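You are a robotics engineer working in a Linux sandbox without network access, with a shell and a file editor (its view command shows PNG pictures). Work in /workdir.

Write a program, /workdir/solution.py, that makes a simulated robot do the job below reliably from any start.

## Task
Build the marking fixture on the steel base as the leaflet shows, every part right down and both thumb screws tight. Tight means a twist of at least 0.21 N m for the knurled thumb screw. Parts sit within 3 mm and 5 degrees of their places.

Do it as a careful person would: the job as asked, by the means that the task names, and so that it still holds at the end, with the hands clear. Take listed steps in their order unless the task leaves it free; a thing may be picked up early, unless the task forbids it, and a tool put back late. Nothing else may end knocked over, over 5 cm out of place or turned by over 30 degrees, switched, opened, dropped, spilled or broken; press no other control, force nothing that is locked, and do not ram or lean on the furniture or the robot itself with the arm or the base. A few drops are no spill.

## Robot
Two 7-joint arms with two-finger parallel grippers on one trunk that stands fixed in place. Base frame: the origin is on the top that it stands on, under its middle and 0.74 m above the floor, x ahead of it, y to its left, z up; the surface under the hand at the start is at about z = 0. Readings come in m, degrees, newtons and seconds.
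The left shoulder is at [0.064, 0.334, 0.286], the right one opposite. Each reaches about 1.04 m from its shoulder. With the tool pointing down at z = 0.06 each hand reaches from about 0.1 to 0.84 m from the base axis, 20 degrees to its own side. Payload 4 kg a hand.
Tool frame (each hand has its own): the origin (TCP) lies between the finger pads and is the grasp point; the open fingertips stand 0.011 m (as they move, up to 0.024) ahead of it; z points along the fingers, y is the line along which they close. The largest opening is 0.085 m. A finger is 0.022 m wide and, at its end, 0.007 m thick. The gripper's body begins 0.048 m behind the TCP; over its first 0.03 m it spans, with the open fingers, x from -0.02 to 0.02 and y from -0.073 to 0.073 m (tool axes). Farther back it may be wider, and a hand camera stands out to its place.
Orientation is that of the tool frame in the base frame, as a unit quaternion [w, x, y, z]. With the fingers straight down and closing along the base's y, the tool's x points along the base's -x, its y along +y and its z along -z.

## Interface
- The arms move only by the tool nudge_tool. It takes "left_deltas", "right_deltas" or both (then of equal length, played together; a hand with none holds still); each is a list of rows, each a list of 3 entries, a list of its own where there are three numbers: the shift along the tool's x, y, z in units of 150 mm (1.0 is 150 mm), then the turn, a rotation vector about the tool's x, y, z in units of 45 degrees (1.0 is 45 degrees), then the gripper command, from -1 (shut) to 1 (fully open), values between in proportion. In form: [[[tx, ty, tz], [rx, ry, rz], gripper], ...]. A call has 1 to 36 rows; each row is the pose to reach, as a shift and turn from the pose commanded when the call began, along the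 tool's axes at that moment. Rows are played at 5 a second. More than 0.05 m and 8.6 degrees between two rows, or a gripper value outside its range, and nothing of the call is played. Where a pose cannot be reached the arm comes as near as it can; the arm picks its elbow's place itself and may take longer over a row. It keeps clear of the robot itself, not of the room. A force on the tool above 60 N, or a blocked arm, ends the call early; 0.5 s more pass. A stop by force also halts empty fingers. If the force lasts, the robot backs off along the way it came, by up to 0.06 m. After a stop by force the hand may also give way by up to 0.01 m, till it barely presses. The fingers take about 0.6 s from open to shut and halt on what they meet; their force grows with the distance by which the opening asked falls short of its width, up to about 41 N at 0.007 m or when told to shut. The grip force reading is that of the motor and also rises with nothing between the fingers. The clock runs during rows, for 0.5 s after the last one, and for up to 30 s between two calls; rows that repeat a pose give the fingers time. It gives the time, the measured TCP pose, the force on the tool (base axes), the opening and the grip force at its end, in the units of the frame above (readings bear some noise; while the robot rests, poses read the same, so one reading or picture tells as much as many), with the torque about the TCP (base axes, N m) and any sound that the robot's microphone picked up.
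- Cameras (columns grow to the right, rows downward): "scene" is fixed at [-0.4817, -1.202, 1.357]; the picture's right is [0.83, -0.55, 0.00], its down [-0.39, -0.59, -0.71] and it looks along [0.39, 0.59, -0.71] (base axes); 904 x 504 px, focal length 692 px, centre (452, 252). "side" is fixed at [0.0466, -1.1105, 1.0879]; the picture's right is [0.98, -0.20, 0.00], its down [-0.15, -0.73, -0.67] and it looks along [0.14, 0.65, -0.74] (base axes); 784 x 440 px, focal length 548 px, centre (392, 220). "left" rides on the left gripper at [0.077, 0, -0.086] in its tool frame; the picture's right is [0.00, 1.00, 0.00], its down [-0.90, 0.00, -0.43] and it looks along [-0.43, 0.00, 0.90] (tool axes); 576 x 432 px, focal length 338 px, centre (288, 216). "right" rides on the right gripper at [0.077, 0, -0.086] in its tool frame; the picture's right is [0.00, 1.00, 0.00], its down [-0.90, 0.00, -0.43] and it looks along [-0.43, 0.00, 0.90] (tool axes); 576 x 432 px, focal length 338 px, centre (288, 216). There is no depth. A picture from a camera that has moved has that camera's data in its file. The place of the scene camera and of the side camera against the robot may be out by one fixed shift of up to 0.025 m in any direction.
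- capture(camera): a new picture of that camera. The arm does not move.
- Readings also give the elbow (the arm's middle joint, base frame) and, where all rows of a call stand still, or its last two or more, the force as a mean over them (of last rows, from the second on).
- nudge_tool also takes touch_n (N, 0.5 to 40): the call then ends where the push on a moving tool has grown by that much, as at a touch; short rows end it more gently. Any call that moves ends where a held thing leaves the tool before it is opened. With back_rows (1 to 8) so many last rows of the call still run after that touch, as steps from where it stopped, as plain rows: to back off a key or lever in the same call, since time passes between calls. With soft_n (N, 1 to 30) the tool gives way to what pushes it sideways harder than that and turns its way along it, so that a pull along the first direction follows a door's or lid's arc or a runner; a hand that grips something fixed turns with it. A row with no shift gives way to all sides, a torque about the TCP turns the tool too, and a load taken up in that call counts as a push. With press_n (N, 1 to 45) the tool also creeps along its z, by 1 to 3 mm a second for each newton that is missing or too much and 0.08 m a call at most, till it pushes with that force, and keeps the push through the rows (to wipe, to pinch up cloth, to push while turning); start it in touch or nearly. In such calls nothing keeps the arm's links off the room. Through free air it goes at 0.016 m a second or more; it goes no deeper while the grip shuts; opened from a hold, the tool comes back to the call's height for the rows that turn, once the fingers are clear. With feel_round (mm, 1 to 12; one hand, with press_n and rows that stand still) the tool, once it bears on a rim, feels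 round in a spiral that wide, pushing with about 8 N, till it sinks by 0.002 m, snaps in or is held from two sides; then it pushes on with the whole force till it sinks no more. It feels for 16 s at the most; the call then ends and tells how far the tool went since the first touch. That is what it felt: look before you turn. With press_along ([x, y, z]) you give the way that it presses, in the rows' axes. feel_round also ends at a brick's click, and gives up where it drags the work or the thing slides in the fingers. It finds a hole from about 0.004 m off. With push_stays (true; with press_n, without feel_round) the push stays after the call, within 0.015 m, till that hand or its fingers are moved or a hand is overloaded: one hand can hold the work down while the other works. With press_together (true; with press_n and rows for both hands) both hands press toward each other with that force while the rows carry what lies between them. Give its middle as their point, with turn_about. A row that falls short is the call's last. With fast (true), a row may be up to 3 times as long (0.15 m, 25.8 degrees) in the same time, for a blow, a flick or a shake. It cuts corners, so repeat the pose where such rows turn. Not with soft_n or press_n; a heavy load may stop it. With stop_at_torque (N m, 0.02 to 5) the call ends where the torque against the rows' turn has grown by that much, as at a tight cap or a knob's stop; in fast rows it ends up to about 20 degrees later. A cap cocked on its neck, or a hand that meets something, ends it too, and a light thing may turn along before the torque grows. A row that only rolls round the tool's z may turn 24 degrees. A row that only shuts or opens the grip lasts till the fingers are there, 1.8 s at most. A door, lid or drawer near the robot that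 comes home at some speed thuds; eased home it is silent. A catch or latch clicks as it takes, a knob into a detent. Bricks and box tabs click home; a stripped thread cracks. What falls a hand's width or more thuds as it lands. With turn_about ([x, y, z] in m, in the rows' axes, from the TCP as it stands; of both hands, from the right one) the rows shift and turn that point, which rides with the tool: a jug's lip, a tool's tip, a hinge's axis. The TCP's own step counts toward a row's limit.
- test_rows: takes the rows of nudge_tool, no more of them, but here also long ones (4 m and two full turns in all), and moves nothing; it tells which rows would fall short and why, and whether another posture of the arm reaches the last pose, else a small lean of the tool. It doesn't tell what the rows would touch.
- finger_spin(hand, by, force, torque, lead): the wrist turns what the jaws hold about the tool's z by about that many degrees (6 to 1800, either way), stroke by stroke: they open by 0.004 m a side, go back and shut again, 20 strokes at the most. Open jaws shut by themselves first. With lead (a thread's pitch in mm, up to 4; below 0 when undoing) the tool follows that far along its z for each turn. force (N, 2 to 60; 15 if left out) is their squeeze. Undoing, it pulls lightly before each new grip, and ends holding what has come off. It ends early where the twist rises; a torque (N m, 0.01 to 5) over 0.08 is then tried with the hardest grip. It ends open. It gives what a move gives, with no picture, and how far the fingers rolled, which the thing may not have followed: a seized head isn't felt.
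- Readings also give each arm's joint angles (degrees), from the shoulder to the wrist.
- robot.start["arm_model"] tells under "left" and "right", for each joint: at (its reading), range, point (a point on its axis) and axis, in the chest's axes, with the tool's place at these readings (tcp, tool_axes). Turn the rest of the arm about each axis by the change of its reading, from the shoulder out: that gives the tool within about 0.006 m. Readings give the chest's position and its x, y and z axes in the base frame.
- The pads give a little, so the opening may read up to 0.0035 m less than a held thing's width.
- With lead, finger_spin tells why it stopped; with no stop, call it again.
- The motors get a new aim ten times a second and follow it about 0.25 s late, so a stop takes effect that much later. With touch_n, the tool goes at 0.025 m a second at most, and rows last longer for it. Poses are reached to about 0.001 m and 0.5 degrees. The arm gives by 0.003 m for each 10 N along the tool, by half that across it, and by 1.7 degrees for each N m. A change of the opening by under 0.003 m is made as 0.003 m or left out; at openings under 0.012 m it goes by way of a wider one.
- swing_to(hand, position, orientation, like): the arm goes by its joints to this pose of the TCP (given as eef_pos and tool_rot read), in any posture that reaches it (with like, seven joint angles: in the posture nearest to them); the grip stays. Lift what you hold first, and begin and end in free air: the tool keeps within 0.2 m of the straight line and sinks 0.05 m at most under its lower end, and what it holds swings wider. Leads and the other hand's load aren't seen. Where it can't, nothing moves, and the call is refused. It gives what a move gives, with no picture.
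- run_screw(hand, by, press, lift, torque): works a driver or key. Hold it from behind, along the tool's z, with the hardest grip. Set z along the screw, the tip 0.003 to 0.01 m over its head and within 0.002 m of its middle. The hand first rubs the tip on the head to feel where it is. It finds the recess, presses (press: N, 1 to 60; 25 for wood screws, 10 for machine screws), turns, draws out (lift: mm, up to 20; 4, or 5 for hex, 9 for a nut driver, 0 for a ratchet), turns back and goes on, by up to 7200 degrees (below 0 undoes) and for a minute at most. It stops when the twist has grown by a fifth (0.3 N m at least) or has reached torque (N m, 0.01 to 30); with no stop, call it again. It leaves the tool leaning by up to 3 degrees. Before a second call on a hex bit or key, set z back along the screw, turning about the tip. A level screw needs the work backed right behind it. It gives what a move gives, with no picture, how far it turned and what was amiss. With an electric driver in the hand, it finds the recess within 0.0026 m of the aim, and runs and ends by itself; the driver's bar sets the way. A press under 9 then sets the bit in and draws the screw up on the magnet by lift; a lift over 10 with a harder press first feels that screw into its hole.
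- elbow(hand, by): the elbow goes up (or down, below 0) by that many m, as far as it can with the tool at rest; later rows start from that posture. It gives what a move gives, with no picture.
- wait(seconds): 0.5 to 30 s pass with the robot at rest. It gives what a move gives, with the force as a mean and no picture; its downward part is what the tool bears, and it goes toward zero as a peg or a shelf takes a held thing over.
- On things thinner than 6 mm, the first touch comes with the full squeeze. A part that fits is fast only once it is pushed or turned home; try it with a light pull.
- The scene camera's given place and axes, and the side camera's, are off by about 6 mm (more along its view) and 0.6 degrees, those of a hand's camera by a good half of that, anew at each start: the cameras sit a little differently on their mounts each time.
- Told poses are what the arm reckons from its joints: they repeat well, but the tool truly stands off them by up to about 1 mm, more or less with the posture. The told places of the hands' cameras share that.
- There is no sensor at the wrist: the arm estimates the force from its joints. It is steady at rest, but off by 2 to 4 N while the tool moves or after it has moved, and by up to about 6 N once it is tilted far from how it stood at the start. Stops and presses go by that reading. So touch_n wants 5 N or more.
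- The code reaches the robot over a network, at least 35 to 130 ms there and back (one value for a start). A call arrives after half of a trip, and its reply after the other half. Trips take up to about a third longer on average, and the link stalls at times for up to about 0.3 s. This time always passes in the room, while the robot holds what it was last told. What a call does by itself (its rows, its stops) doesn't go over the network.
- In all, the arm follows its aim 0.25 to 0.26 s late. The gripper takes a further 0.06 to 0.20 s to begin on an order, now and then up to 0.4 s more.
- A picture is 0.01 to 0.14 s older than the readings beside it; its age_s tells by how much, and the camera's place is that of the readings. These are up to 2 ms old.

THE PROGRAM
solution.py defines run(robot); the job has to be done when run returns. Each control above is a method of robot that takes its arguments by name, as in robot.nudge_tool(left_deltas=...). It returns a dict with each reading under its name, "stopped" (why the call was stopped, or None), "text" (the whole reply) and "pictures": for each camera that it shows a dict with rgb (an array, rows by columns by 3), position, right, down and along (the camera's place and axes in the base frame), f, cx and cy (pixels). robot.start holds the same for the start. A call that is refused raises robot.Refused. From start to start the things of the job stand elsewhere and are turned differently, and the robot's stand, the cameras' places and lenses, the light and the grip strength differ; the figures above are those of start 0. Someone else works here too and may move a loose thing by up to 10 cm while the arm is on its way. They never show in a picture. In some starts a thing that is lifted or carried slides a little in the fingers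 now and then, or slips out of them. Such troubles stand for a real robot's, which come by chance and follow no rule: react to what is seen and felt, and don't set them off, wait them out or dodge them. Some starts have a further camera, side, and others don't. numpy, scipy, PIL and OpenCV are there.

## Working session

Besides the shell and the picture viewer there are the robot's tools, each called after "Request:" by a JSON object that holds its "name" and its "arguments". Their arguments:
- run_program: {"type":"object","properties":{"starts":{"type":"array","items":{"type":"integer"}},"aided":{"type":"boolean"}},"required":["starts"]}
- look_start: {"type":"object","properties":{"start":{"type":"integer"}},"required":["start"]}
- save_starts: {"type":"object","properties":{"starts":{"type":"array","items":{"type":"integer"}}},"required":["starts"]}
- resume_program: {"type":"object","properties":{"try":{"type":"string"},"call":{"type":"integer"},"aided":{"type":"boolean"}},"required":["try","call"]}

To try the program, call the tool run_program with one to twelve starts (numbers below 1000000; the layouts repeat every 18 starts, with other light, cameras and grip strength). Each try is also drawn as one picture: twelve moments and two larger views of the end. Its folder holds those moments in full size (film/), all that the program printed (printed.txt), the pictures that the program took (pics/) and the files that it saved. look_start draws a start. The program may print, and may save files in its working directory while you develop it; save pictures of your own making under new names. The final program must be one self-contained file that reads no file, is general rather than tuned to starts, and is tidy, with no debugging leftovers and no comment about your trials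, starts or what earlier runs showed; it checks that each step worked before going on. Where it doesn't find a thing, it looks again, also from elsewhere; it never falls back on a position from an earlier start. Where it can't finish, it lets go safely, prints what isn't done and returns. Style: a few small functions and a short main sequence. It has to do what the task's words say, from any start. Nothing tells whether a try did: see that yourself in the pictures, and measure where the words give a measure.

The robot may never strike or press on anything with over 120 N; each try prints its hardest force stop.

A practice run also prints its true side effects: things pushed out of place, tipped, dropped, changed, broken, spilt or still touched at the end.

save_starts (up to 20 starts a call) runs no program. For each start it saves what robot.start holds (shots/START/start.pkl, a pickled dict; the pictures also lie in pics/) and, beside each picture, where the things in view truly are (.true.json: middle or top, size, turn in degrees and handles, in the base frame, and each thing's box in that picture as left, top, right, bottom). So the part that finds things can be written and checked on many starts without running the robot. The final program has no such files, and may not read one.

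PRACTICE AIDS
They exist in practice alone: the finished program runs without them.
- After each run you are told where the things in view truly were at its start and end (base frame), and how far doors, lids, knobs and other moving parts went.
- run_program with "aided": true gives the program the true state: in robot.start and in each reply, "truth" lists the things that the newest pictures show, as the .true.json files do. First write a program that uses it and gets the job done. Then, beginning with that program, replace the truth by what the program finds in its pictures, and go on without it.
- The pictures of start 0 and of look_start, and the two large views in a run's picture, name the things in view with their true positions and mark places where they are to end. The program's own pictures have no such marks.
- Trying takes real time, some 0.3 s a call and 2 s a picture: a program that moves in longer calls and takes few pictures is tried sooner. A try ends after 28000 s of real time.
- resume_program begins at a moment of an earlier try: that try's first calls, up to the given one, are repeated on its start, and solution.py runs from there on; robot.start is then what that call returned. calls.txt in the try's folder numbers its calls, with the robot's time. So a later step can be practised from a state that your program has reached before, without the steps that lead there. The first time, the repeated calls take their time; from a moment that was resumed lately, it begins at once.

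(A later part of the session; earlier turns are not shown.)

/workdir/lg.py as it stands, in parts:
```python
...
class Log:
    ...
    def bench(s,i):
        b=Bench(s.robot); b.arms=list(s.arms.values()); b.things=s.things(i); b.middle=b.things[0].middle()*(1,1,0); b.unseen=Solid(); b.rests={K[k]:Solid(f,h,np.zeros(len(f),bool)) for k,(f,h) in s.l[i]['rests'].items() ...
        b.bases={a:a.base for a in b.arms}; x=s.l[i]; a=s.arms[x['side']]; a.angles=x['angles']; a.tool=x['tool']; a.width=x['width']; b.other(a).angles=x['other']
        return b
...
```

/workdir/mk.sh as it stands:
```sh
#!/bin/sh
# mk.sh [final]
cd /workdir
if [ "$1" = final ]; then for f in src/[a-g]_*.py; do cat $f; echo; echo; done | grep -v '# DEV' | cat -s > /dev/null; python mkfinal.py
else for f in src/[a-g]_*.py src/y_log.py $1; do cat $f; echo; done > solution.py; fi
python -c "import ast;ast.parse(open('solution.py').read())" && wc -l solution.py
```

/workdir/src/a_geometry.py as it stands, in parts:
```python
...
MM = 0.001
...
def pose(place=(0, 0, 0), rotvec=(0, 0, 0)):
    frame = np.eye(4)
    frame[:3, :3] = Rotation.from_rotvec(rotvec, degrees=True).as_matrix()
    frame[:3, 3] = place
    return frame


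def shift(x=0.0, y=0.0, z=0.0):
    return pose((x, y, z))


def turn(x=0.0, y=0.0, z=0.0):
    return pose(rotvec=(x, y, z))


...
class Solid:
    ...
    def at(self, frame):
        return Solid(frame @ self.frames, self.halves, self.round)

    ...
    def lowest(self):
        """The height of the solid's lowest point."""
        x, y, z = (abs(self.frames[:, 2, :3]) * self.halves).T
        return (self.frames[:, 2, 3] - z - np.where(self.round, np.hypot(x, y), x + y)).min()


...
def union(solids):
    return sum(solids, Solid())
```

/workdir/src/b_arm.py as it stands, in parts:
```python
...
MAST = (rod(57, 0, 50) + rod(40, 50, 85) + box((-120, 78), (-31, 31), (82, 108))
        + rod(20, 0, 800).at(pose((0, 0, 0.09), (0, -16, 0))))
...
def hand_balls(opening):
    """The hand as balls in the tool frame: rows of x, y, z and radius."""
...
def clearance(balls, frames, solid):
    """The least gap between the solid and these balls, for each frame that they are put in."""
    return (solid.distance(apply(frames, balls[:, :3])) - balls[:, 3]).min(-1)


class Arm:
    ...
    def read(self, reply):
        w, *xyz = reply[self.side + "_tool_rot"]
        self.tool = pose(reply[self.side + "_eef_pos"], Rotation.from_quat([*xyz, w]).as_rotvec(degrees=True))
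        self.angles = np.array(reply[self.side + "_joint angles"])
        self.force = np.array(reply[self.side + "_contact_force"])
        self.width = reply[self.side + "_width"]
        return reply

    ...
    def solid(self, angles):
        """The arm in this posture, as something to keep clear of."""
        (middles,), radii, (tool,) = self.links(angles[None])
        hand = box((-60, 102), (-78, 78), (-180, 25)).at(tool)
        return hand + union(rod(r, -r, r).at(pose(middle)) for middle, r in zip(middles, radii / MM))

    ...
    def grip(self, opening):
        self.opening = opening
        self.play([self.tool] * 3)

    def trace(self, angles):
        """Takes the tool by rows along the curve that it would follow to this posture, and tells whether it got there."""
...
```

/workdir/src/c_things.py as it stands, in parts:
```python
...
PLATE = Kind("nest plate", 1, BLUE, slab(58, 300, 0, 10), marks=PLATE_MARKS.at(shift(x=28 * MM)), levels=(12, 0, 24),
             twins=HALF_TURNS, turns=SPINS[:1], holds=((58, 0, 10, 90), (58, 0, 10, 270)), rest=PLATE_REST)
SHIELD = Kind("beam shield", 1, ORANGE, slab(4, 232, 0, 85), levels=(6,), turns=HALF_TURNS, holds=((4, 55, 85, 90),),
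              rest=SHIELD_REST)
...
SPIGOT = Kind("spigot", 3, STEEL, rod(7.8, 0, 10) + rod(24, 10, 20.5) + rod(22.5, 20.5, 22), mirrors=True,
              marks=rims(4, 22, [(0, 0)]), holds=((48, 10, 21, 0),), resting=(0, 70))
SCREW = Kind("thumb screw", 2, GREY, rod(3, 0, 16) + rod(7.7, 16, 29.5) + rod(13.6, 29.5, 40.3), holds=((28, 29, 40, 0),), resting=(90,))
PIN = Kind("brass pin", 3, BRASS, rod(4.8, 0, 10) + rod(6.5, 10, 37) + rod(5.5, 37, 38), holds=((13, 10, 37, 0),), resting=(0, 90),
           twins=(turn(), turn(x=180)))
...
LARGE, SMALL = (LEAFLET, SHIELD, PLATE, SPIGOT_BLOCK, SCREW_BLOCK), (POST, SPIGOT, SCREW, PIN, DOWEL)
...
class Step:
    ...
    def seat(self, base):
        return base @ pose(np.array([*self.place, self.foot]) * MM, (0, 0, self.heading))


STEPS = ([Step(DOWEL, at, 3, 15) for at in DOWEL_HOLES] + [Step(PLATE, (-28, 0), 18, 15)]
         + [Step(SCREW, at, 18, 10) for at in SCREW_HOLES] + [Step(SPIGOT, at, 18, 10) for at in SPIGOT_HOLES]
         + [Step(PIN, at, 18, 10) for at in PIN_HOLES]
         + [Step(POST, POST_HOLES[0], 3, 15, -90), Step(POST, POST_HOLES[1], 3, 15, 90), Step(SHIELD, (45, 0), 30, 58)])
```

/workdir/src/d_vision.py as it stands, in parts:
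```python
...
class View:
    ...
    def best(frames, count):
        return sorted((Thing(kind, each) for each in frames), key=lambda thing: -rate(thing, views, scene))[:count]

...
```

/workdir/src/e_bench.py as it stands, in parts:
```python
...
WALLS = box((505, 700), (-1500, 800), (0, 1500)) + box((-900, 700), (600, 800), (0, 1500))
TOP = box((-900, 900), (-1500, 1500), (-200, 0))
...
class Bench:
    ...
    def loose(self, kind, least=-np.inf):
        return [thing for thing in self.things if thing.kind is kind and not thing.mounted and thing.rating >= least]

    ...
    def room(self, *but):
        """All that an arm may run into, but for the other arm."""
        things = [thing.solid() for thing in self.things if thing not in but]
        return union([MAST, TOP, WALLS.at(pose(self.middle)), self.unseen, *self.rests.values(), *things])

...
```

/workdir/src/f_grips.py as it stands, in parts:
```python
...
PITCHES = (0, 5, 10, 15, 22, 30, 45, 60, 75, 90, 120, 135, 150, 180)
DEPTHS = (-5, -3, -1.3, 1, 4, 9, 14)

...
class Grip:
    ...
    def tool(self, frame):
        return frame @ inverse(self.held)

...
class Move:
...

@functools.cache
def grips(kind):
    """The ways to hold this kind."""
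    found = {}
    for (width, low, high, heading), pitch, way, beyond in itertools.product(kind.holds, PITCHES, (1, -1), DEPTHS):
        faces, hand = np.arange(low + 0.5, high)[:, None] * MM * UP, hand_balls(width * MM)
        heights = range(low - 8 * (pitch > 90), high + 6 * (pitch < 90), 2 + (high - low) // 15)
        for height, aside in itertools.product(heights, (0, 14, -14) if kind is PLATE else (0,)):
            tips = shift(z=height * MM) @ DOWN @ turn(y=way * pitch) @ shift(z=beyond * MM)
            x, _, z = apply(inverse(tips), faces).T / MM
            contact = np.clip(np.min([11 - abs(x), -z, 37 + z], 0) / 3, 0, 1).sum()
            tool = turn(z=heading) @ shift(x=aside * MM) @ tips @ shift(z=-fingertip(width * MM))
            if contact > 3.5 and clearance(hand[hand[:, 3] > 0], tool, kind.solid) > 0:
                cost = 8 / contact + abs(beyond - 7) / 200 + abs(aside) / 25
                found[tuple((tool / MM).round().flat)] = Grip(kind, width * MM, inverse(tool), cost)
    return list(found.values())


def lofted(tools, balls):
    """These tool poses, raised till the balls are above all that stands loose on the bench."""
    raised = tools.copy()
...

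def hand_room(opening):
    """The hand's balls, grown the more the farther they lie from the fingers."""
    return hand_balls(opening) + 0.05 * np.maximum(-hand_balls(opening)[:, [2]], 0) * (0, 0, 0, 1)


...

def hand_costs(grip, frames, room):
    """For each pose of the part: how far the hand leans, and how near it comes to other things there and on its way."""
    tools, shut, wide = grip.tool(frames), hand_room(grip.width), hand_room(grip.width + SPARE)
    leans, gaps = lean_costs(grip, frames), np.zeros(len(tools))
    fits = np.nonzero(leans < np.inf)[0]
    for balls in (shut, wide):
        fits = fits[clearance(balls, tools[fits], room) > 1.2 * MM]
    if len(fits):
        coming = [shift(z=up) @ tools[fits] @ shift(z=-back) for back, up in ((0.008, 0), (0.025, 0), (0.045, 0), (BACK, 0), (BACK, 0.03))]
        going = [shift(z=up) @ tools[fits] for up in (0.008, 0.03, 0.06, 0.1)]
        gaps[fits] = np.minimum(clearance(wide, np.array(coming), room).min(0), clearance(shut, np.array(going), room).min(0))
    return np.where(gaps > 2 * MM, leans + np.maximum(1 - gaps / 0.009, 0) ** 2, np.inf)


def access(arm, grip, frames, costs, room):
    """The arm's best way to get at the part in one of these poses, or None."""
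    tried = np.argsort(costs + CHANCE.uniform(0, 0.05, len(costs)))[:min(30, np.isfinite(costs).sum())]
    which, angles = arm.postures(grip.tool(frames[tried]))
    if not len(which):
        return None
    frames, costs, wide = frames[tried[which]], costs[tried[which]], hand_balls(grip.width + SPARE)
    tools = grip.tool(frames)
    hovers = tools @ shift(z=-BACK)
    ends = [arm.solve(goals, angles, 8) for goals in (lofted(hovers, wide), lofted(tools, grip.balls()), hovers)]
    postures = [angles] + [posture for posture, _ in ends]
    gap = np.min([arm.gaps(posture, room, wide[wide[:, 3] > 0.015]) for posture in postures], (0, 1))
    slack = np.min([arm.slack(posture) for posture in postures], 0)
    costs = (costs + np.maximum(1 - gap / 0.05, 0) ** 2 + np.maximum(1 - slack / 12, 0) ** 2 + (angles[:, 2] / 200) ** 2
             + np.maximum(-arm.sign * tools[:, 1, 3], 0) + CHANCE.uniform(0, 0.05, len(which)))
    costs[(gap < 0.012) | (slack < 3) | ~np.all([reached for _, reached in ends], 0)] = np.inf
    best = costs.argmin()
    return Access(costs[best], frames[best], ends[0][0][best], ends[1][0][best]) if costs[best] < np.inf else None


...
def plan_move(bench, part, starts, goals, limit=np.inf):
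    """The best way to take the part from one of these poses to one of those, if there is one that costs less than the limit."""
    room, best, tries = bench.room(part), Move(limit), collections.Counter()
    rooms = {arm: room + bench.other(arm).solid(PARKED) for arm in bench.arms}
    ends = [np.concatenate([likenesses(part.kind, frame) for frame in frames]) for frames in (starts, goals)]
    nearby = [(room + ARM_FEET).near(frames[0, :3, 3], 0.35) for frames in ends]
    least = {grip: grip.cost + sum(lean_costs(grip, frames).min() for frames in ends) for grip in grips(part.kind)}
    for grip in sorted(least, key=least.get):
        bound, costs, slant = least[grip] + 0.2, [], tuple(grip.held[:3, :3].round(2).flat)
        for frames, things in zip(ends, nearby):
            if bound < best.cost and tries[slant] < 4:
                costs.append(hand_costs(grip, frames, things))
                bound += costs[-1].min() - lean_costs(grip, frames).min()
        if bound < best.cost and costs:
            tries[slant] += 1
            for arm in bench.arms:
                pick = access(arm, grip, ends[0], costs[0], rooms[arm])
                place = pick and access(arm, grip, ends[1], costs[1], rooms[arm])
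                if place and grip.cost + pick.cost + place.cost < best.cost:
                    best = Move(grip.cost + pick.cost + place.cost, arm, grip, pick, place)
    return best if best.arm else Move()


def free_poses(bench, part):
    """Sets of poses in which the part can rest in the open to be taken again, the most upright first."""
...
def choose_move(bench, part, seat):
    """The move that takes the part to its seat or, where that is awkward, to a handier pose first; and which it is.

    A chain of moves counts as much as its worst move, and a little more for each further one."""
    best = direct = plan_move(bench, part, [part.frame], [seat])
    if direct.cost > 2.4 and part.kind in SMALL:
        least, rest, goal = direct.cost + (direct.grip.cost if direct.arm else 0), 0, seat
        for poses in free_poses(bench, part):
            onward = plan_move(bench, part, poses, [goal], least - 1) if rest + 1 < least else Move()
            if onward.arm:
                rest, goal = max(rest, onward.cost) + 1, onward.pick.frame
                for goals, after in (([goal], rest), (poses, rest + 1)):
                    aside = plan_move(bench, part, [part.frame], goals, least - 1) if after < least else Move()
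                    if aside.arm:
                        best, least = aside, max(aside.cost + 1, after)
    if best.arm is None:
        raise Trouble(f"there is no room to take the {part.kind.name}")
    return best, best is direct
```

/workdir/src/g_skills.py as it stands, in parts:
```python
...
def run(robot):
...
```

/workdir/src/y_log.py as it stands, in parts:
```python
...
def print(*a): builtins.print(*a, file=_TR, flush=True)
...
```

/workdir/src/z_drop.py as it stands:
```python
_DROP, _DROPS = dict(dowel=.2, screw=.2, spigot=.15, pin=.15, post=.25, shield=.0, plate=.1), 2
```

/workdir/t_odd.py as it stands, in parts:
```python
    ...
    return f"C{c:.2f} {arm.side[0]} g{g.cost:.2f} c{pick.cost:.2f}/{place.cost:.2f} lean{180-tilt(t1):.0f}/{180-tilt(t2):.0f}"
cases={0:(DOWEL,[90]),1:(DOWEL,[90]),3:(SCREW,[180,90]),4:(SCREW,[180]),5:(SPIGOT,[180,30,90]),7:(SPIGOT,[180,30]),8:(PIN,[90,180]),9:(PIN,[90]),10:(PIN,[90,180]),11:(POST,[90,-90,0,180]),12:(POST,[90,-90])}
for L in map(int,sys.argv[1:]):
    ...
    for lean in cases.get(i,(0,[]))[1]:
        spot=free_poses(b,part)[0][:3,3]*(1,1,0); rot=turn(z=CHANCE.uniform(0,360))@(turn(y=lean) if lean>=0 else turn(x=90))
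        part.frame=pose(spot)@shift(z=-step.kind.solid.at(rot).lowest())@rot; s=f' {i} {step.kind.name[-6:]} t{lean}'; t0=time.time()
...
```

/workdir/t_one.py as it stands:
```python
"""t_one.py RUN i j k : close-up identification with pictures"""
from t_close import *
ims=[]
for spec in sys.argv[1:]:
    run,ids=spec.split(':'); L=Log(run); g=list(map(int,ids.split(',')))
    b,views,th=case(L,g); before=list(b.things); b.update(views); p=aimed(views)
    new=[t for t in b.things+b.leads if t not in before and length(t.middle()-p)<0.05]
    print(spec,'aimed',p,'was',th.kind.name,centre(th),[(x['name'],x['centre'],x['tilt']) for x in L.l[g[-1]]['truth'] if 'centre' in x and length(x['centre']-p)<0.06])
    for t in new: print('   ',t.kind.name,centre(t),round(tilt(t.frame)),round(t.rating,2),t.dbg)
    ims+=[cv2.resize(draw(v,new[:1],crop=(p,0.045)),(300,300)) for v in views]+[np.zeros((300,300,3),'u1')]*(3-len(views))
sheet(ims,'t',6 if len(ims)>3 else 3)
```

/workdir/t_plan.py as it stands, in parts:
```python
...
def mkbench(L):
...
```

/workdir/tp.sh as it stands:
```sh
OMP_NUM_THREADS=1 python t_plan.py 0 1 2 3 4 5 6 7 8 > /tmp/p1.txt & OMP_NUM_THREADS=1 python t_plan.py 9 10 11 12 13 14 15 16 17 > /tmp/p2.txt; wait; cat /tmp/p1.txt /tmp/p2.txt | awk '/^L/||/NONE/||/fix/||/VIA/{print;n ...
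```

```bash
cd /workdir && sed -i 's/free_poses(b,part)\[0\]\[:3,3\]/free_poses(b,part)[0][0][:3,3]/' t_odd.py; export OMP_NUM_THREADS=1; time (timeout 550 python t_odd.py 5 > /tmp/a.txt 2>&1 & timeout 550 python t_odd.py 0 > /tmp/b.txt 2>&1; wait); cat /tmp/a.txt /tmp/b.txt | sed 's/ g[0-9.]* c[0-9./]*//g'
```

```text
L 5
 0 dowel t90 | C0.45 r lean0/0 VIA t90 | C2.69 r lean30/60 VIA t0 | C0.88 r lean0/0 15s
 1 dowel t90 | C2.70 r lean30/60 VIA t0 | C0.80 r lean0/0 8s
 3  screw t180 NONE 1s
 3  screw t90 | C0.93 r lean0/0 VIA t90 | C1.78 r lean45/45 2s
 4  screw t180 NONE 0s
 5 spigot t180 | C3.39 r lean45/65 VIA t70 | C2.18 r lean25/45 5s
 5 spigot t30 | C2.06 r lean10/22 3s
 5 spigot t90 | C1.83 r lean45/45 VIA t0 | C1.18 r lean0/0 5s
 7 spigot t180 NONE 3s
 7 spigot t30 | C1.52 l lean20/10 2s
 8 ss pin t90 | C0.46 l lean0/0 VIA t90 | C0.46 l lean0/0 VIA t90 | C0.51 l lean0/0 VIA t90 | C0.51 r lean0/0 VIA t90 36s
 8 ss pin t180 | C3.28 l lean60/30 VIA t90 | C0.45 l lean0/0 VIA t90 | C0.48 l lean0/0 VIA t90 | C2.79 l lean30/60 VIA t0 34s
 9 ss pin t90 | C0.47 l lean0/0 VIA t90 | C0.47 l lean0/0 VIA t90 | C0.47 l lean0/0 VIA t90 | C0.47 l lean0/0 VIA t90 24s
 10 ss pin t90 | C0.50 l lean0/0 VIA t90 | C0.47 l lean0/0 VIA t90 | C2.62 l lean30/60 VIA t0 | C0.79 r lean0/0 36s
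 10 ss pin t180 | C2.76 l lean60/30 VIA t90 | C2.63 l lean30/60 VIA t0 | C0.79 r lean0/0 27s
 11 d post t90 | C1.55 r lean15/75 VIA t0 | C0.43 r lean0/0 4s
 11 d post t-90 | C1.56 r lean15/75 VIA t0 | C0.45 r lean0/0 2s
 11 d post t0 | C0.42 r lean0/0 0s
 11 d post t180 | C1.70 r lean45/45 VIA t90 | C1.37 r lean45/45 VIA t0 | C0.45 r lean0/0 6s
 12 d post t90 | C1.93 r lean30/60 1s
 12 d post t-90 | C2.30 l lean45/45 1s
  fix thumb screw
L 0
 0 dowel t90 | C2.71 r lean30/60 VIA t0 | C0.79 r lean0/0 13s
 1 dowel t90 | C2.72 r lean30/60 VIA t0 | C1.95 r lean30/30 26s
 3  screw t180 NONE 1s
 3  screw t90 | C0.78 r lean0/0 VIA t90 | C1.63 r lean45/45 1s
 4  screw t180 NONE 0s
 5 spigot t180 | C4.58 r lean45/66 VIA t70 | C2.12 r lean25/45 8s
 5 spigot t30 | C1.56 r lean30/0 3s
 5 spigot t90 | C0.97 r lean21/5 VIA t70 | C2.14 r lean25/45 11s
 7 spigot t180 | C4.49 l lean45/65 VIA t70 | C1.46 l lean28/45 VIA t0 | C1.37 l lean0/0 10s
 7 spigot t30 | C2.03 l lean10/22 3s
 8 ss pin t90 | C0.49 r lean0/0 VIA t90 | C2.62 r lean30/60 VIA t0 | C0.89 r lean5/5 28s
 8 ss pin t180 | C3.19 r lean60/30 VIA t90 | C2.62 r lean30/60 VIA t0 | C0.88 r lean5/5 27s
 9 ss pin t90 | C0.47 r lean0/0 VIA t90 | C0.47 r lean0/0 VIA t90 | C2.62 r lean30/60 VIA t0 | C1.02 l lean0/0 66s
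 10 ss pin t90 | C0.49 r lean0/0 VIA t90 | C0.50 r lean0/0 VIA t90 | C2.62 r lean30/60 VIA t0 | C1.10 l lean0/0 76s
 10 ss pin t180 | C2.78 r lean60/30 VIA t90 | C2.62 r lean30/60 VIA t0 | C1.08 l lean0/0 47s
 11 d post t90 | C2.02 r lean45/45 2s
 11 d post t-90 | C2.08 r lean15/75 VIA t0 | C0.31 r lean0/0 4s
 11 d post t0 | C0.36 r lean0/0 0s
 11 d post t180 NONE 2s
 12 d post t90 | C1.50 r lean30/60 VIA t0 | C0.66 r lean15/15 10s
 12 d post t-90 | C3.20 r lean15/75 VIA t0 | C0.65 r lean15/15 13s
real	5m51.388s
user	9m15.275s
sys	0m5.563s
```

```bash
cd /workdir && sed -i 's/DEPTHS = (-5, -3, -1.3, 1, 4, 9, 14)/DEPTHS = (-5, -3, -1.3, 1, 4, 6.5, 9, 14)/' src/f_grips.py && cat > /tmp/pr.py <<'E'
import sys; sys.path.insert(0,'/workdir')
from t_plan import *
import cProfile,pstats
b,base=mkbench(0)
for step in STEPS[:9]:
    part=b.loose(step.kind)[0]; part.frame=step.seat(base.frame); part.mounted=True
step=STEPS[9]; part=b.loose(PIN)[0]; spot=free_poses(b,part)[0][0][:3,3]*(1,1,0); rot=turn(z=40)@turn(y=90); part.frame=pose(spot)@shift(z=-PIN.solid.at(rot).lowest())@rot
print({k.name:len(grips(k)) for k in SMALL+(PLATE,SHIELD)})
cProfile.run('choose_move(b,part,step.seat(base.frame))','/tmp/prof'); pstats.Stats('/tmp/prof').sort_stats('cumtime').print_stats(12)
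E
OMP_NUM_THREADS=1 python /tmp/pr.py | grep -v '^$' | cut -c1-130
```

```text
  fix thumb screw
{'grooved post': 4492, 'spigot': 890, 'thumb screw': 889, 'brass pin': 1514, 'dowel': 1499, 'nest plate': 2926, 'beam shield': 613
Sun Dec 27 20:21:41 2026    /tmp/prof
         9887939 function calls in 19.979 seconds
   Ordered by: cumulative time
   List reduced from 245 to 12 due to restriction <12>
   ncalls  tottime  percall  cumtime  percall filename:lineno(function)
        1    0.000    0.000   19.979   19.979 {built-in method builtins.exec}
        1    0.000    0.000   19.979   19.979 <string>:1(<module>)
        1    0.000    0.000   19.979   19.979 f_grips:154(choose_move)
        6    0.035    0.006   19.975    3.329 f_grips:120(plan_move)
     3766   11.059    0.003   14.594    0.004 a_geometry:100(distance)
      698    0.047    0.000   12.174    0.017 f_grips:81(hand_costs)
     2178    0.073    0.000   11.997    0.006 b_arm:32(clearance)
      156    0.021    0.000    6.855    0.044 f_grips:95(access)
      552    0.300    0.001    3.574    0.006 b_arm:69(solve)
      528    0.025    0.000    3.110    0.006 b_arm:113(gaps)
     7764    1.398    0.000    2.049    0.000 b_arm:57(chain)
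      156    0.011    0.000    2.038    0.013 b_arm:83(postures)
```

```bash
cd /workdir && python - <<'E'
s=open('src/f_grips.py').read()
a=s.index("def hand_room"); b=s.index("def hand_costs")
s=s[:a]+'''@functools.cache
def hand_room(opening):
    """The hand's balls, grown the more the farther they lie from the fingers."""
    balls = hand_balls(opening)
    return balls + np.outer(0.05 * np.maximum(-balls[:, 2], 0) + 0.008 * (balls[:, 3] > 0.015), (0, 0, 0, 1))


def crowding(gaps, ample):
    return np.maximum(1 - gaps / ample, 0) ** 2


def lean_costs(grip, frames):
    """For each pose of the part: how far the hand leans, and how near it comes to the bench."""
    heights, balls = grip.tool(frames)[:, 2], hand_room(grip.width)
    leans = np.degrees(np.arccos(np.clip(-heights[:, 2], -1, 1)))
    gaps = heights[:, 3] + (heights[:, :3] @ balls[:, :3].T - balls[:, 3]).min(1)
    return np.where((gaps > 1.2 * MM) & (leans < 80), leans / 200 + (leans / 100) ** 2 + crowding(gaps, 4 * MM) / 2, np.inf)


'''+s[b:]
s=s.replace("leans + np.maximum(1 - gaps / 0.009, 0) ** 2, np.inf)","leans + crowding(gaps, 9 * MM), np.inf)")
s=s.replace('''    gap = np.min([arm.gaps(posture, room, wide[wide[:, 3] > 0.015]) for posture in postures], (0, 1))
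''','''    link_gap, hand_gap = np.min([arm.gaps(posture, room + TOP, wide[wide[:, 3] > 0.015]) for posture in postures], 0)
''')
s=s.replace("costs = (costs + np.maximum(1 - gap / 0.05, 0) ** 2 + np.maximum(1 - slack / 12, 0) ** 2 + (angles","costs = (costs + crowding(link_gap, 0.05) + crowding(slack, 12) + (angles")
s=s.replace("costs[(gap < 0.012) | (slack < 3)","costs[(np.minimum(link_gap, hand_gap) < 0.012) | (slack < 3)")
s=s.replace("if bound < best.cost and tries[slant] < 4:","if bound < best.cost and tries[slant] < 6:")
s=s.replace("""    for balls in (shut, wide):
        fits = fits[clearance(balls, tools[fits], room) > 1.2 * MM]
""","""    for balls in (shut[::7], shut, wide):
        fits = fits[clearance(balls, tools[fits], room) > 1.2 * MM]
""")
open('src/f_grips.py','w').write(s)
s=open('src/e_bench.py').read()
s=s.replace('''"""All that an arm may run into, but for the other arm."""''','''"""All that an arm may run into, but for the bench top and the other arm."""''').replace("union([MAST, TOP, WALLS","union([MAST, WALLS")
open('src/e_bench.py','w').write(s)
E
grep -n "room(" src/*.py | grep -v "def "; export OMP_NUM_THREADS=1; time (timeout 550 python t_odd.py 5 > /tmp/a.txt 2>&1 & timeout 550 python t_odd.py 0 > /tmp/b.txt 2>&1; wait); cat /tmp/a.txt /tmp/b.txt | sed 's/ g[0-9.]* c[0-9./]*//g'
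```

```text
src/e_bench.py:50:        return travel(arm, postures, self.room() + CLUTTER + other.solid(other.angles), balls, least)
src/f_grips.py:81:    heights, balls = grip.tool(frames)[:, 2], hand_room(grip.width)
src/f_grips.py:89:    tools, shut, wide = grip.tool(frames), hand_room(grip.width), hand_room(grip.width + SPARE)
src/f_grips.py:128:    room, best, tries = bench.room(part), Move(limit), collections.Counter()
src/g_skills.py:168:    frames, room = likenesses(SCREW, screw.frame), bench.room(screw)
L 5
 0 dowel t90 | C2.64 r lean30/60 VIA t0 | C0.88 r lean0/0 8s
 1 dowel t90 | C2.62 r lean30/60 VIA t0 | C0.80 r lean0/0 7s
 3  screw t180 | C2.43 r lean60/30 VIA t90 | C1.81 r lean45/45 1s
 3  screw t90 | C1.77 r lean45/45 0s
 4  screw t180 | C2.42 r lean60/30 VIA t90 | C1.64 r lean45/45 1s
 5 spigot t180 | C3.11 r lean45/65 VIA t70 | C2.07 r lean10/60 4s
 5 spigot t30 | C1.88 r lean10/22 4s
 5 spigot t90 | C2.26 r lean30/60 1s
 7 spigot t180 NONE 3s
 7 spigot t30 | C1.43 l lean30/0 2s
 8 ss pin t90 | C0.60 l lean0/0 VIA t90 | C2.65 l lean30/60 VIA t0 | C0.72 l lean5/5 24s
 8 ss pin t180 | C2.65 l lean60/30 VIA t90 | C2.62 l lean30/60 VIA t0 | C0.69 l lean5/5 24s
 9 ss pin t90 | C0.63 l lean0/0 VIA t90 | C0.66 l lean0/0 VIA t90 | C2.80 l lean30/60 VIA t0 | C0.75 l lean5/5 21s
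 10 ss pin t90 | C0.63 l lean0/0 VIA t90 | C2.63 l lean30/60 VIA t0 | C0.79 r lean0/0 31s
 10 ss pin t180 | C2.65 l lean60/30 VIA t90 | C2.69 l lean30/60 VIA t0 | C0.80 r lean0/0 31s
 11 d post t90 | C1.52 r lean15/75 VIA t0 | C0.41 r lean0/0 4s
 11 d post t-90 | C1.59 r lean15/75 VIA t0 | C0.45 r lean0/0 2s
 11 d post t0 | C0.42 r lean0/0 0s
 11 d post t180 | C1.16 r lean30/30 VIA t180 | C1.51 r lean60/30 VIA t90 | C1.63 r lean45/45 VIA t0 | C0.43 r lean0/0 9s
 12 d post t90 | C1.76 r lean30/60 1s
 12 d post t-90 | C1.53 r lean15/75 VIA t0 | C0.30 r lean0/0 4s
  fix thumb screw
L 0
 0 dowel t90 | C2.67 r lean30/60 VIA t0 | C0.78 r lean0/0 11s
 1 dowel t90 | C2.64 r lean30/60 VIA t0 | C1.94 r lean30/30 28s
 3  screw t180 | C2.44 r lean60/30 VIA t90 | C1.68 r lean45/45 1s
 3  screw t90 | C0.76 r lean0/0 VIA t90 | C1.64 r lean45/45 2s
 4  screw t180 | C2.43 r lean60/30 VIA t90 | C1.67 r lean45/45 1s
 5 spigot t180 NONE 5s
 5 spigot t30 | C1.58 r lean30/0 3s
 5 spigot t90 | C2.17 r lean30/60 1s
 7 spigot t180 NONE 3s
 7 spigot t30 | C1.63 l lean30/0 2s
 8 ss pin t90 | C2.58 r lean30/60 VIA t0 | C0.90 r lean5/5 22s
 8 ss pin t180 | C2.57 r lean60/30 VIA t90 | C2.59 r lean30/60 VIA t0 | C0.88 r lean5/5 30s
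 9 ss pin t90 | C0.62 r lean0/0 VIA t90 | C2.59 r lean30/60 VIA t0 | C1.03 l lean0/0 61s
 10 ss pin t90 | C0.63 r lean0/0 VIA t90 | C2.58 r lean30/60 VIA t0 | C1.09 l lean0/0 62s
 10 ss pin t180 | C2.58 r lean60/30 VIA t90 | C2.58 r lean30/60 VIA t0 | C1.10 l lean0/0 56s
 11 d post t90 | C1.51 r lean15/75 VIA t0 | C0.31 r lean0/0 3s
 11 d post t-90 | C1.73 r lean15/75 VIA t0 | C0.30 r lean0/0 3s
 11 d post t0 | C0.29 r lean0/0 0s
 11 d post t180 | C1.25 r lean30/30 VIA t180 | C1.48 r lean60/30 VIA t90 | C1.49 r lean60/30 4s
 12 d post t90 | C1.51 r lean30/60 VIA t0 | C0.64 r lean15/15 15s
 12 d post t-90 | C0.47 r lean0/0 VIA t90 | C1.53 r lean15/75 VIA t0 | C0.63 r lean15/15 25s
real	5m37.731s
user	8m13.957s
sys	0m12.686s
```

```bash
cd /workdir && python - <<'E'
s=open('src/f_grips.py').read()
a=s.index("        least, rest, goal = "); b=s.index("    if best.arm is None:")
s=s[:a]+'''        least, worst, further, goal = direct.cost + (direct.grip.cost if direct.arm else 0), 0, 1, seat
        for poses in free_poses(bench, part):
            onward = plan_move(bench, part, poses, [goal], least - further)
            if onward.arm:
                worst, goal = max(worst, onward.cost), onward.pick.frame
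                for goals, more in (([goal], further), (poses, further + 1)):
                    aside = plan_move(bench, part, [part.frame], goals, least - more) if worst + more < least else Move()
                    if aside.arm:
                        best, least = aside, max(aside.cost, worst) + more
                further += 1
'''+s[b:]
open('src/f_grips.py','w').write(s)
s=open('src/c_things.py').read()
s=s.replace("resting=(0, 70))","resting=(0, 70, 90))")
open('src/c_things.py','w').write(s)
s=open('t_odd.py').read()
s=s.replace("cases={0:","cases={5:(SPIGOT,[180]),7:(SPIGOT,[180]),9:(PIN,[90]),10:(PIN,[90])}\n_={0:")
open('/tmp/t_odd2.py','w').write("import sys; sys.path.insert(0,'/workdir')\n"+s)
E
export OMP_NUM_THREADS=1; time (timeout 550 python /tmp/t_odd2.py 5 > /tmp/a.txt 2>&1 & timeout 550 python /tmp/t_odd2.py 0 > /tmp/b.txt 2>&1; wait); cat /tmp/a.txt /tmp/b.txt | sed 's/ g[0-9.]* c[0-9./]*//g'; (sh tp.sh > /tmp/tp.txt 2>&1 &) ; ./mk.sh
```

```text
L 5
 5 spigot t180 | C2.19 r lean60/30 VIA t90 | C2.22 r lean30/60 3s
 7 spigot t180 | C2.29 l lean60/30 VIA t90 | C0.88 l lean15/5 VIA t70 | C2.10 l lean10/60 8s
 9 ss pin t90 | C2.83 l lean30/60 VIA t0 | C0.74 l lean5/5 7s
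 10 ss pin t90 | C0.59 l lean0/0 VIA t90 | C2.64 l lean30/60 VIA t0 | C0.80 r lean0/0 26s
  fix thumb screw
L 0
 5 spigot t180 | C2.21 r lean60/30 VIA t90 | C2.18 r lean30/60 6s
 7 spigot t180 | C2.28 l lean60/30 VIA t90 | C1.96 l lean33/60 VIA t0 | C1.35 l lean0/0 8s
 9 ss pin t90 | C2.60 r lean30/60 VIA t0 | C1.02 l lean0/0 36s
 10 ss pin t90 | C2.56 r lean30/60 VIA t0 | C1.07 l lean0/0 39s
1465 solution.py
real	1m28.818s
user	2m8.770s
sys	0m3.554s
```

```bash
cd /workdir
sleep 420; cat /tmp/tp.txt | cut -c1-200
```

```text
  fix thumb screw
L0
 thumb s [ 0.44 -0.58] t92 C0.76 r g0.73 c0.02/0.02 lean2/0 tip33 j3 -14/6 VIA [ 0.47 -0.57] C1.65 r g0.74 c0.48/0.43 lean45/45 tip26 j3 -29/0 2s
 spigot  [0.23 0.39] t0 C2.24 r g1.34 c0.54/0.37 lean10/10 tip13 j3 18/-52 2s
  fix dowel
L1
L2
L3
 brass p [0.09 0.41] t0 C2.25 l g0.45 c0.62/1.18 lean45/45 tip21 j3 -1/26 3s
  fix thumb screw
L4
L5
  fix dowel
L6
 dowel   [ 0.24 -0.36] t0 NONE 10s
 thumb s [ 0.4  -0.35] t108 C1.08 r g0.75 c0.29/0.04 lean18/0 tip31 j3 19/39 VIA [ 0.4  -0.59] C1.73 r g0.74 c0.48/0.51 lean45/45 tip26 j3 14/-7 1s
L7
  fix dowel
L8
 thumb s [ 0.21 -0.31] t100 C2.47 l g0.73 c0.51/1.23 lean25/75 tip31 j3 27/75 3s
  fix thumb screw
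  fix dowel
L9
 dowel   [ 0.57 -0.35] t0 NONE 10s
  fix spigot
L10
 spigot  [0.52 0.08] t0 NONE 22s
L11
 thumb s [ 0.47 -0.34] t89 C0.79 r g0.73 c0.04/0.01 lean1/0 tip33 j3 -27/-6 VIA [ 0.55 -0.47] C1.68 r g0.74 c0.50/0.43 lean45/45 tip26 j3 7/0 1s
L12
L13
L14
 brass p [0.24 0.36] t94 C1.74 l g1.05 c0.54/0.16 lean19/15 tip13 j3 -34/-6 VIA [0.48 0.16] C2.57 l g1.53 c0.37/0.67 lean30/60 tip17 j3 4/-14 VIA [0.48 0.17] C0.77 l g0.71 c0.00/0.06 lean0/0 tip24 j3 
L15
  fix dowel
L16
  fix thumb screw
L17
 thumb s [ 0.63 -0.16] t5 NONE 3s
```

Request:
{"name": "run_program", "arguments": {"starts": [14,0], "aided": true}}

```text
start 14: the program ran to its end; ended at 3024 s after 1071 calls; force stops 0; side effects: none; picture: runs/021_start14/film.png
truly, at the start (base frame, m): blue nest plate middle [0.403, 0.308, 0.017], turned 0.0 degrees; dowel pin middle [0.41, -0.394, 0.015], turned -39.0 degrees; grooved post middle [0.455, -0.274, 0.046], turned -90.0 degrees; dowel pin middle [0.176, -0.167, 0.015], turned -128.0 degrees; grooved post middle [0.455, -0.334, 0.046], turned 90.0 degrees; round spigot middle [0.46, 0.137, 0.011], turned 93.0 degrees; brass stop pin middle [0.235, 0.359, 0.006], turned 117.0 degrees; round spigot middle [0.188, 0.49, 0.011], turned -109.0 degrees; brass stop pin middle [0.547, 0.502, 0.019], turned -123.0 degrees; round spigot middle [0.384, 0.226, 0.011], turned -114.0 degrees; brass stop pin middle [0.642, 0.319, 0.019], turned -46.0 degrees; orange beam shield middle [0.339, -0.193, 0.049], turned -88.0 degrees; knurled thumb screw middle [0.57, -0.351, 0.014], turned 52.0 degrees; knurled thumb screw middle [0.283, -0.42, 0.014], turned 30.0 degrees; plate rest middle [0.403, 0.308, 0.006], turned -90.0 degrees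; shield rest middle [0.339, -0.193, 0.01], turned -88.0 degrees
truly, at the end (base frame, m): blue nest plate middle [0.264, 0.046, 0.023], turned -90.0 degrees; dowel pin middle [0.25, -0.063, 0.018], turned 101.0 degrees; grooved post middle [0.337, 0.165, 0.046], turned -90.0 degrees; grooved post middle [0.337, -0.075, 0.046], turned 90.0 degrees; round spigot middle [0.263, 0.046, 0.029], turned 112.0 degrees; brass stop pin middle [0.284, 0.017, 0.037], turned 40.0 degrees; round spigot middle [0.264, -0.024, 0.029], turned 48.0 degrees; brass stop pin middle [0.284, -0.053, 0.037], turned -82.0 degrees; round spigot middle [0.263, 0.116, 0.029], turned -8.0 degrees; brass stop pin middle [0.284, 0.087, 0.037], turned 179.0 degrees; orange beam shield middle [0.337, 0.044, 0.073], turned 180.0 degrees; knurled thumb screw middle [0.264, -0.09, 0.032], turned 147.0 degrees; knurled thumb screw middle [0.264, 0.18, 0.032], turned -37.0 degrees
END [t3024 v222 cpu300] [] ['aside dowel', 'aside screw', 'aside screw', 'aside pin', 'aside pin', 'aside pin', 'aside pin', 'aside pin', 'aside post']

start 0: the program ran to its end; ended at 2295 s after 698 calls; force stops 0; side effects: none; picture: runs/021_start0/film.png
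truly, at the start (base frame, m): blue nest plate middle [0.277, 0.09, 0.017], turned 0.0 degrees; dowel pin middle [0.377, -0.485, 0.015], turned 65.0 degrees; grooved post middle [0.326, -0.48, 0.046], turned -97.0 degrees; dowel pin middle [0.411, -0.445, 0.015], turned 156.0 degrees; grooved post middle [0.319, -0.54, 0.046], turned 83.0 degrees; round spigot middle [0.525, 0.17, 0.011], turned 135.0 degrees; brass stop pin middle [0.233, 0.045, 0.016], turned 46.0 degrees; round spigot middle [0.025, 0.191, 0.011], turned 48.0 degrees; brass stop pin middle [0.396, 0.002, 0.019], turned -173.0 degrees; round spigot middle [0.226, 0.387, 0.011], turned 27.0 degrees; orange beam shield middle [0.272, -0.391, 0.049], turned -90.0 degrees; knurled thumb screw middle [0.445, -0.578, 0.014], turned -154.0 degrees; knurled thumb screw middle [0.223, -0.646, 0.014], turned 79.0 degrees; plate rest middle [0.277, 0.09, 0.006], turned -90.0 degrees; fixture leaflet middle [0.598, -0.145, 0.133], turned -90.0 degrees; shield rest middle [0.272, -0.391, 0.01], turned -90.0 degrees
truly, at the end (base frame, m): blue nest plate middle [0.164, -0.155, 0.023], turned -90.0 degrees; dowel pin middle [0.15, -0.047, 0.018], turned 13.0 degrees; grooved post middle [0.237, -0.275, 0.046], turned 90.0 degrees; dowel pin middle [0.15, -0.263, 0.018], turned -79.0 degrees; grooved post middle [0.237, -0.035, 0.046], turned -90.0 degrees; round spigot middle [0.163, -0.085, 0.029], turned 45.0 degrees; brass stop pin middle [0.183, -0.114, 0.037], turned 145.0 degrees; round spigot middle [0.164, -0.155, 0.029], turned -146.0 degrees; brass stop pin middle [0.184, -0.184, 0.037], turned 67.0 degrees; round spigot middle [0.164, -0.225, 0.029], turned 125.0 degrees; brass stop pin middle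 [0.184, -0.254, 0.037], turned -164.0 degrees; orange beam shield middle [0.237, -0.154, 0.073], turned 0.0 degrees; knurled thumb screw middle [0.164, -0.29, 0.032], turned 98.0 degrees; knurled thumb screw middle [0.164, -0.02, 0.032], turned 115.0 degrees
END [t2295 v141 cpu201] [] ['aside spigot', 'aside pin']
```

```bash
cd /workdir && cat > tr.sh <<'E'
#!/bin/sh
# tr.sh RUN : the notable lines of a trace
awk '/^  press \{.feel_round.: 4\}/&&/sank/{next} /^  held 0\.[6-9]/{next} /^  hover 0\.[5-9]/{next} /^  seated True/{next} /^ done/{next} /^  spun/{next} /^ cal.*True/{next} /new \[\]$/{next} {print}' runs/$1/trace.txt | sed "s/ cpu[0-9]*//; s/'//g" | cut -c1-${2:-170}
E
chmod +x tr.sh; sed "s/ cpu[0-9]*//; s/'//g" runs/021_start14/trace.txt | cut -c1-190 | head -150
```

```text
 cal [t113 v18] left True [293.   44.9   0.5] [ 1.2 -0.8  4.1 -3.9 -0.9 -7.6]
 cal [t161 v22] right True [291.4  45.6   1.5] [-3.1  0.7 -6.8 -6.7  3.   0.1]
 update [t161 v22] 12 new [leaflet [683 -26 137] t0 h0 r0.85, shield [ 342 -192   49] t0 h91 r0.76, plate [405 307  18] t0 h90 r0.93, block [379 427   8] t0 h90 r0.83, block [ 375 -303    8]
STEP dowel (-42, 108) [t161 v22]
 lead dowel [ 179 -166   15] t180 h180 r0.51
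 update [t211 v25] 3 new [dowel [ 175 -166   15] t180 h-180 r0.88]
 update [t238 v28] 3 new [dowel [ 410 -394   15] t0 h0 r0.83]
 part dowel [ 410 -394   15] t0 h0 r0.83 err [-0.3  0.3  0. ] true t0 y-39.0
 move [t238 v28] direct C0.93 right g0.77 c0.00/0.16 lean0/0
  hover 0.67 [0.  0.2 0. ]
   STOP travel stopped (right hand): the held thing left the tool; the commanded pose is now the measured one
dowel: stopped (right hand): the held thing left the tool; the commanded pose is now the measured one
  LOST at [0.29  0.125 0.116] from [ 0.41  -0.393  0.   ] 0.0
  seated False 2 0.19 0 [-0.4 -0.5 -0. ]
 lead dowel [290 125  15] t0 h0 r0.00
 update [t318 v34] 3 new [dowel [287 102  26] t90 h-53 r0.72]
 update [t342 v37] 3 new [dowel [279  93  13] t0 h-0 r0.61]
 part dowel [279  93  13] t0 h-0 r0.61 err [ -5.8  -9.  -11.2] true t90 y-40.0
 move [t342 v37] direct C2.04 right g1.79 c0.09/0.16 lean0/0
  hover 0.54 [-0.2  1.1 -0. ]
   STOP edge_in stopped in row 15 (right hand): the force on the tool changed by as much as was asked; the commanded pose now lies on the rows li
dowel: something is in the hands way
 update [t398 v41] 3 new [dowel [285 102  26] t90 h140 r0.65]
 part dowel [285 102  26] t90 h140 r0.65 err [0.3 0.1 1.6] true t90 y-40.0
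 move [t398 v41] ASIDE C2.53 left g1.53 c0.25/0.75 lean30/60
  hover 0.85 [ 2.3  1.4 -0.1]
   REFUSED True [ 17.  24.   1. 121. -35.  54. -40.] [ -1.  45. -17.  93. -56.  64. 129.]
   STOP set_down stopped in row 7 (left hand): the force on the tool changed by as much as was asked; the commanded pose now lies on the rows line
 update [t481 v45] 3 new [dowel [ 176 -166   15] t180 h-19 r0.84]
 part dowel [ 176 -166   15] t180 h-19 r0.84 err [-0.4  0.5  0. ] true t0 y-128.0
 move [t481 v45] direct C1.14 left g0.87 c0.20/0.07 lean5/5
  hover 0.58 [ 1.6 -0.4  0. ]
  held 0.0 [0. 0. 0.] [ 0. -0.  0.]
  press {feel_round: 4} [ 0.4 -0.6 -0.8] [ 1.   0.6 -0.3] ank and bears again, or is held from two sides
  seated True 2 0.82 0 [ 0.3 -1.3 -1.2]
 done err [0.4 1.  1.7] true t0 y-153.0
STEP dowel (-42, -108) [t546 v49]
 update [t576 v52] 3 new [dowel [484 -32  15] t0 h39 r0.84]
 part dowel [484 -32  15] t0 h39 r0.84 err [-0.4  0.6  0. ] true t180 y176.0
 move [t576 v52] direct C0.78 right g0.77 c0.00/0.00 lean0/0
  hover 0.64 [ 0.3 -0.   0. ]
  held 0.0 [ 0. -0.  0.] [ 0. -0.  0.]
  press {feel_round: 4} [ 1.7 -0.2 -2.8] [-1.3 -1.1  1.7] ank and bears again, or is held from two sides
  seated True 2 0.83 0 [ 0.5 -0.6 -0.5]
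 done err [-1.6  1.   1.4] true t180 y62.0
STEP nest plate (-28, 0) [t632 v56]
 update [t654 v59] 3 new [plate [404 308  17] t0 h90 r0.94]
 part plate [404 308  17] t0 h90 r0.94 err [ 1.1 -0.1  0.4] true t0 y0.0
 move [t654 v59] direct C1.27 left g1.25 c0.00/0.02 lean0/0
  hover 0.95 [ 0.4 -0.7  0.2]
  held 0.89 [0.2 1.4 0.6] [-0.4  0.  -0.1]
  press {feel_round: 4} [-1.2 -0.  -0.7] [ 2.1 -0.9  6.3] 
  seated True 2 0.97 0 [ 1.5 -0.4 -1.3]
 done err [-0.6 -0.1  1.5] true t0 y-90.0
STEP thumb screw (-28, 135) [t718 v63]
 update [t745 v66] 3 new [screw [ 282 -420   14] t90 h-60 r0.75]
 part screw [ 282 -420   14] t90 h-60 r0.75 err [-0.6 -0.3 -0.4] true t90 y30.0
 move [t745 v66] ASIDE C0.99 right g0.73 c0.25/0.01 lean15/0
  hover 0.84 [ 0.3 -0.3  0. ]
   STOP travel stopped (right hand): the held thing left the tool; the commanded pose is now the measured one
   SOUND [heard: thud]
   POSTURE [-55.  15. -20. 124.  -4.  51.  51.] [-50.  13.  -5. 103.  -2.  67. -39.]
thumb screw: stopped (right hand): the held thing left the tool; the commanded pose is now the measured one
  LOST at [ 0.318 -0.441  0.139] from [ 0.3   -0.41   0.014] 0.0
 lead screw [ 283 -453   20] t0 h0 r0.00
 update [t794 v70] 3 new [screw [ 334 -400   20] t180 h-180 r0.84]
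 update [t815 v73] 3 new [screw [ 333 -400   20] t180 h172 r0.76]
 part screw [ 333 -400   20] t180 h172 r0.76 err [ 0.3 -0.   0.2] true t180 y9.0
 move [t815 v73] ASIDE C2.42 right g1.34 c0.76/0.32 lean60/30
  hover 0.86 [-0.7  1.   0.2]
 update [t885 v77] 3 new [screw [ 331 -500   14] t90 h135 r0.74]
 part screw [ 331 -500   14] t90 h135 r0.74 err [ 0.4  0.3 -0.4] true t90 y135.0
 move [t885 v77] direct C1.85 right g0.74 c0.26/0.84 lean30/60
  hover 0.86 [-1.4 -0.5  0.2]
  held 0.82 [-1.2 -0.2  0.5] [ 0.  -1.4  0. ]
  press {feel_round: 4} [-2.6  1.5 -2.8] [ 6.  16.   5.7] 
  seated True 2 0.83 0 [-1.3  0.2 -1.2]
 done err [0.7 0.8 1.8] true t0 y-119.0
  hover 0.83 [-1.4  0.1 -0.1]
  spun right [263.4 180.4  66.9] [fingers rolled: 940.0, strokes: 6]
  spun right [263.5 180.6  64.3] [fingers rolled: 720.0, strokes: 5]
   STOP run the twist at the wrist rose to the torque asked for
  spun right [263.8 180.7  64.5] [fingers rolled: 48.0, strokes: 2, stopped: the twist at the wrist rose to the torque asked for]
  seated True 2 0.84 0 [-0.9 -0.4 -1.3]
STEP thumb screw (-28, -135) [t1136 v84]
 update [t1165 v87] 3 new [screw [ 570 -351   14] t90 h-38 r0.70]
 part screw [ 570 -351   14] t90 h-38 r0.70 err [-0.2 -0.2 -0.4] true t90 y52.0
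 move [t1165 v87] direct C1.70 right g0.74 c0.53/0.43 lean45/45
  hover 0.81 [1.6 0.1 0.1]
  held 0.81 [ 0.6 -0.2  0. ] [-0.1  4.8  0. ]
  press {feel_round: 4} [-0.7 -4.1 -2.6] [-1.3 -2.1 -0.6] ank and bears again, or is held from two sides
  seated True 2 0.85 0 [ 1.3 -0.7 -1.2]
 done err [-1.8  0.8  1.5] true t0 y63.0
  hover 0.87 [ 1.9 -0.6 -0.1]
  spun right [264.1 -89.5  66.3] [fingers rolled: 840.0, strokes: 6]
   STOP run the twist at the wrist rose to the torque asked for
  spun right [263.7 -90.   63.8] [fingers rolled: 861.0, strokes: 7, stopped: the twist at the wrist rose to the torque asked for]
  seated True 2 0.85 0 [ 1.5 -0.4 -0.9]
STEP spigot (-28, 70) [t1396 v94]
 update [t1420 v97] 3 new [spigot [385 226  11] t0 h165 r0.85, spigot [462 138  11] t0 h3 r0.72]
 part spigot [385 226  11] t0 h165 r0.85 err [ 0.8 -0.2 -0. ] true t0 y-114.0
 move [t1420 v97] direct C1.11 left g1.10 c0.00/0.00 lean0/0
  hover 0.88 [-0.2  0.3  0.3]
  held 0.88 [-1.3 -0.4  1.6] [ 0.1 -0.1  0. ]
  press {feel_round: 4} [-0.5  0.7  0.6] [ 2.4 -4.4  8.7] 
  seated True 2 0.87 0 [ 0.3  0.1 -1. ]
 done err [ 1.  -0.1  1.6] true t0 y-8.0
STEP spigot (-28, 0) [t1493 v101]
 update [t1512 v104] 3 new [spigot [461 137  11] t0 h-76 r0.87]
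 part spigot [461 137  11] t0 h-76 r0.87 err [ 1.2  0.3 -0. ] true t0 y93.0
 move [t1512 v104] direct C1.11 left g1.10 c0.00/0.00 lean0/0
  hover 0.85 [ 0.2 -0.1  0.2]
  held 0.85 [-0.5  0.5 -0.1] [ 0.  -0.4 -0. ]
  press {feel_round: 4} [-0.3  0.5  1.1] [-1.3 -9.3  6. ] 
  seated True 2 0.89 0 [ 0.9 -0.  -1.1]
 done err [ 0.4 -0.1  1.5] true t0 y112.0
STEP spigot (-28, -70) [t1577 v108]
 update [t1602 v111] 3 new [spigot [190 490  11] t0 h-42 r0.85]
 part spigot [190 490  11] t0 h-42 r0.85 err [ 1.6  0.3 -0.1] true t0 y-109.0
 move [t1602 v111] direct C1.78 left g1.22 c0.47/0.09 lean10/10
  hover 0.85 [0.1 0.3 0.2]
   STOP rise stopped in row 4 (left hand): the held thing left the tool; the commanded pose is now the measured one
spigot: the spigot is not in the hand
  LOST at [0.19  0.49  0.073] from [0.19  0.491 0.   ] 0.024
  seated False 2 0.12 0 [ 2.4 -2.6  0. ]
 lead spigot [192 491  11] t0 h0 r0.00
 update [t1672 v117] 3 new [spigot [195 487  11] t0 h7 r0.88]
 update [t1701 v120] 3 new [spigot [195 487  11] t0 h36 r0.86]
 part spigot [195 487  11] t0 h36 r0.86 err [ 1.8  0.6 -0.1] true t0 y-112.0
 move [t1701 v120] direct C1.76 left g1.22 c0.45/0.09 lean10/10
  hover 0.86 [0.1 0.4 0.3]
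  held 0.84 [0.8 0.1 0.6] [ 0.1 -0.1  0. ]
  press {feel_round: 4} [-1.   0.8  1. ] [0.3 1.4 0.8] ank and bears again, or is held from two sides
  seated True 2 0.75 0 [ 2.2 -0.  -0.7]
 done err [-1.2 -0.1  1.4] true t0 y48.0
STEP brass pin (-8, 41) [t1758 v124]
 update [t1783 v127] 3 new [pin [643 319  19] t0 h0 r0.81]
 part pin [643 319  19] t0 h0 r0.81 err [ 1.3 -0.1  0. ] true t0 y-46.0
 move [t1783 v127] direct C0.69 left g0.60 c0.03/0.06 lean5/5
  hover 0.78 [ 0.3 -0.4 -0.1]
  held 0.47 [ 0.1 -0.1  0.1] [-0. -0. -0.]
  press {feel_round: 4} [-1.4  1.6 -0.5] [-1.   0.1  0.8] ank and bears again, or is held from two sides
  seated True 2 0.73 0 [ 0.4  0.1 -0.9]
 done err [-0.2 -0.3  1.5] true t0 y179.0
STEP brass pin (-8, -29) [t1837 v131]
 update [t1856 v134] 3 new [pin [236 359   6] t90 h-60 r0.76]
 part pin [236 359   6] t90 h-60 r0.76 err [1.4 0.2 0.5] true t90 y117.0
 move [t1856 v134] ASIDE C1.12 right g0.44 c0.43/0.26 lean0/0
  hover 0.7 [-2.3 -0.  -0.1]
 update [t1932 v138] 3 new [pin [484 167   6] t90 h2 r0.69]
```

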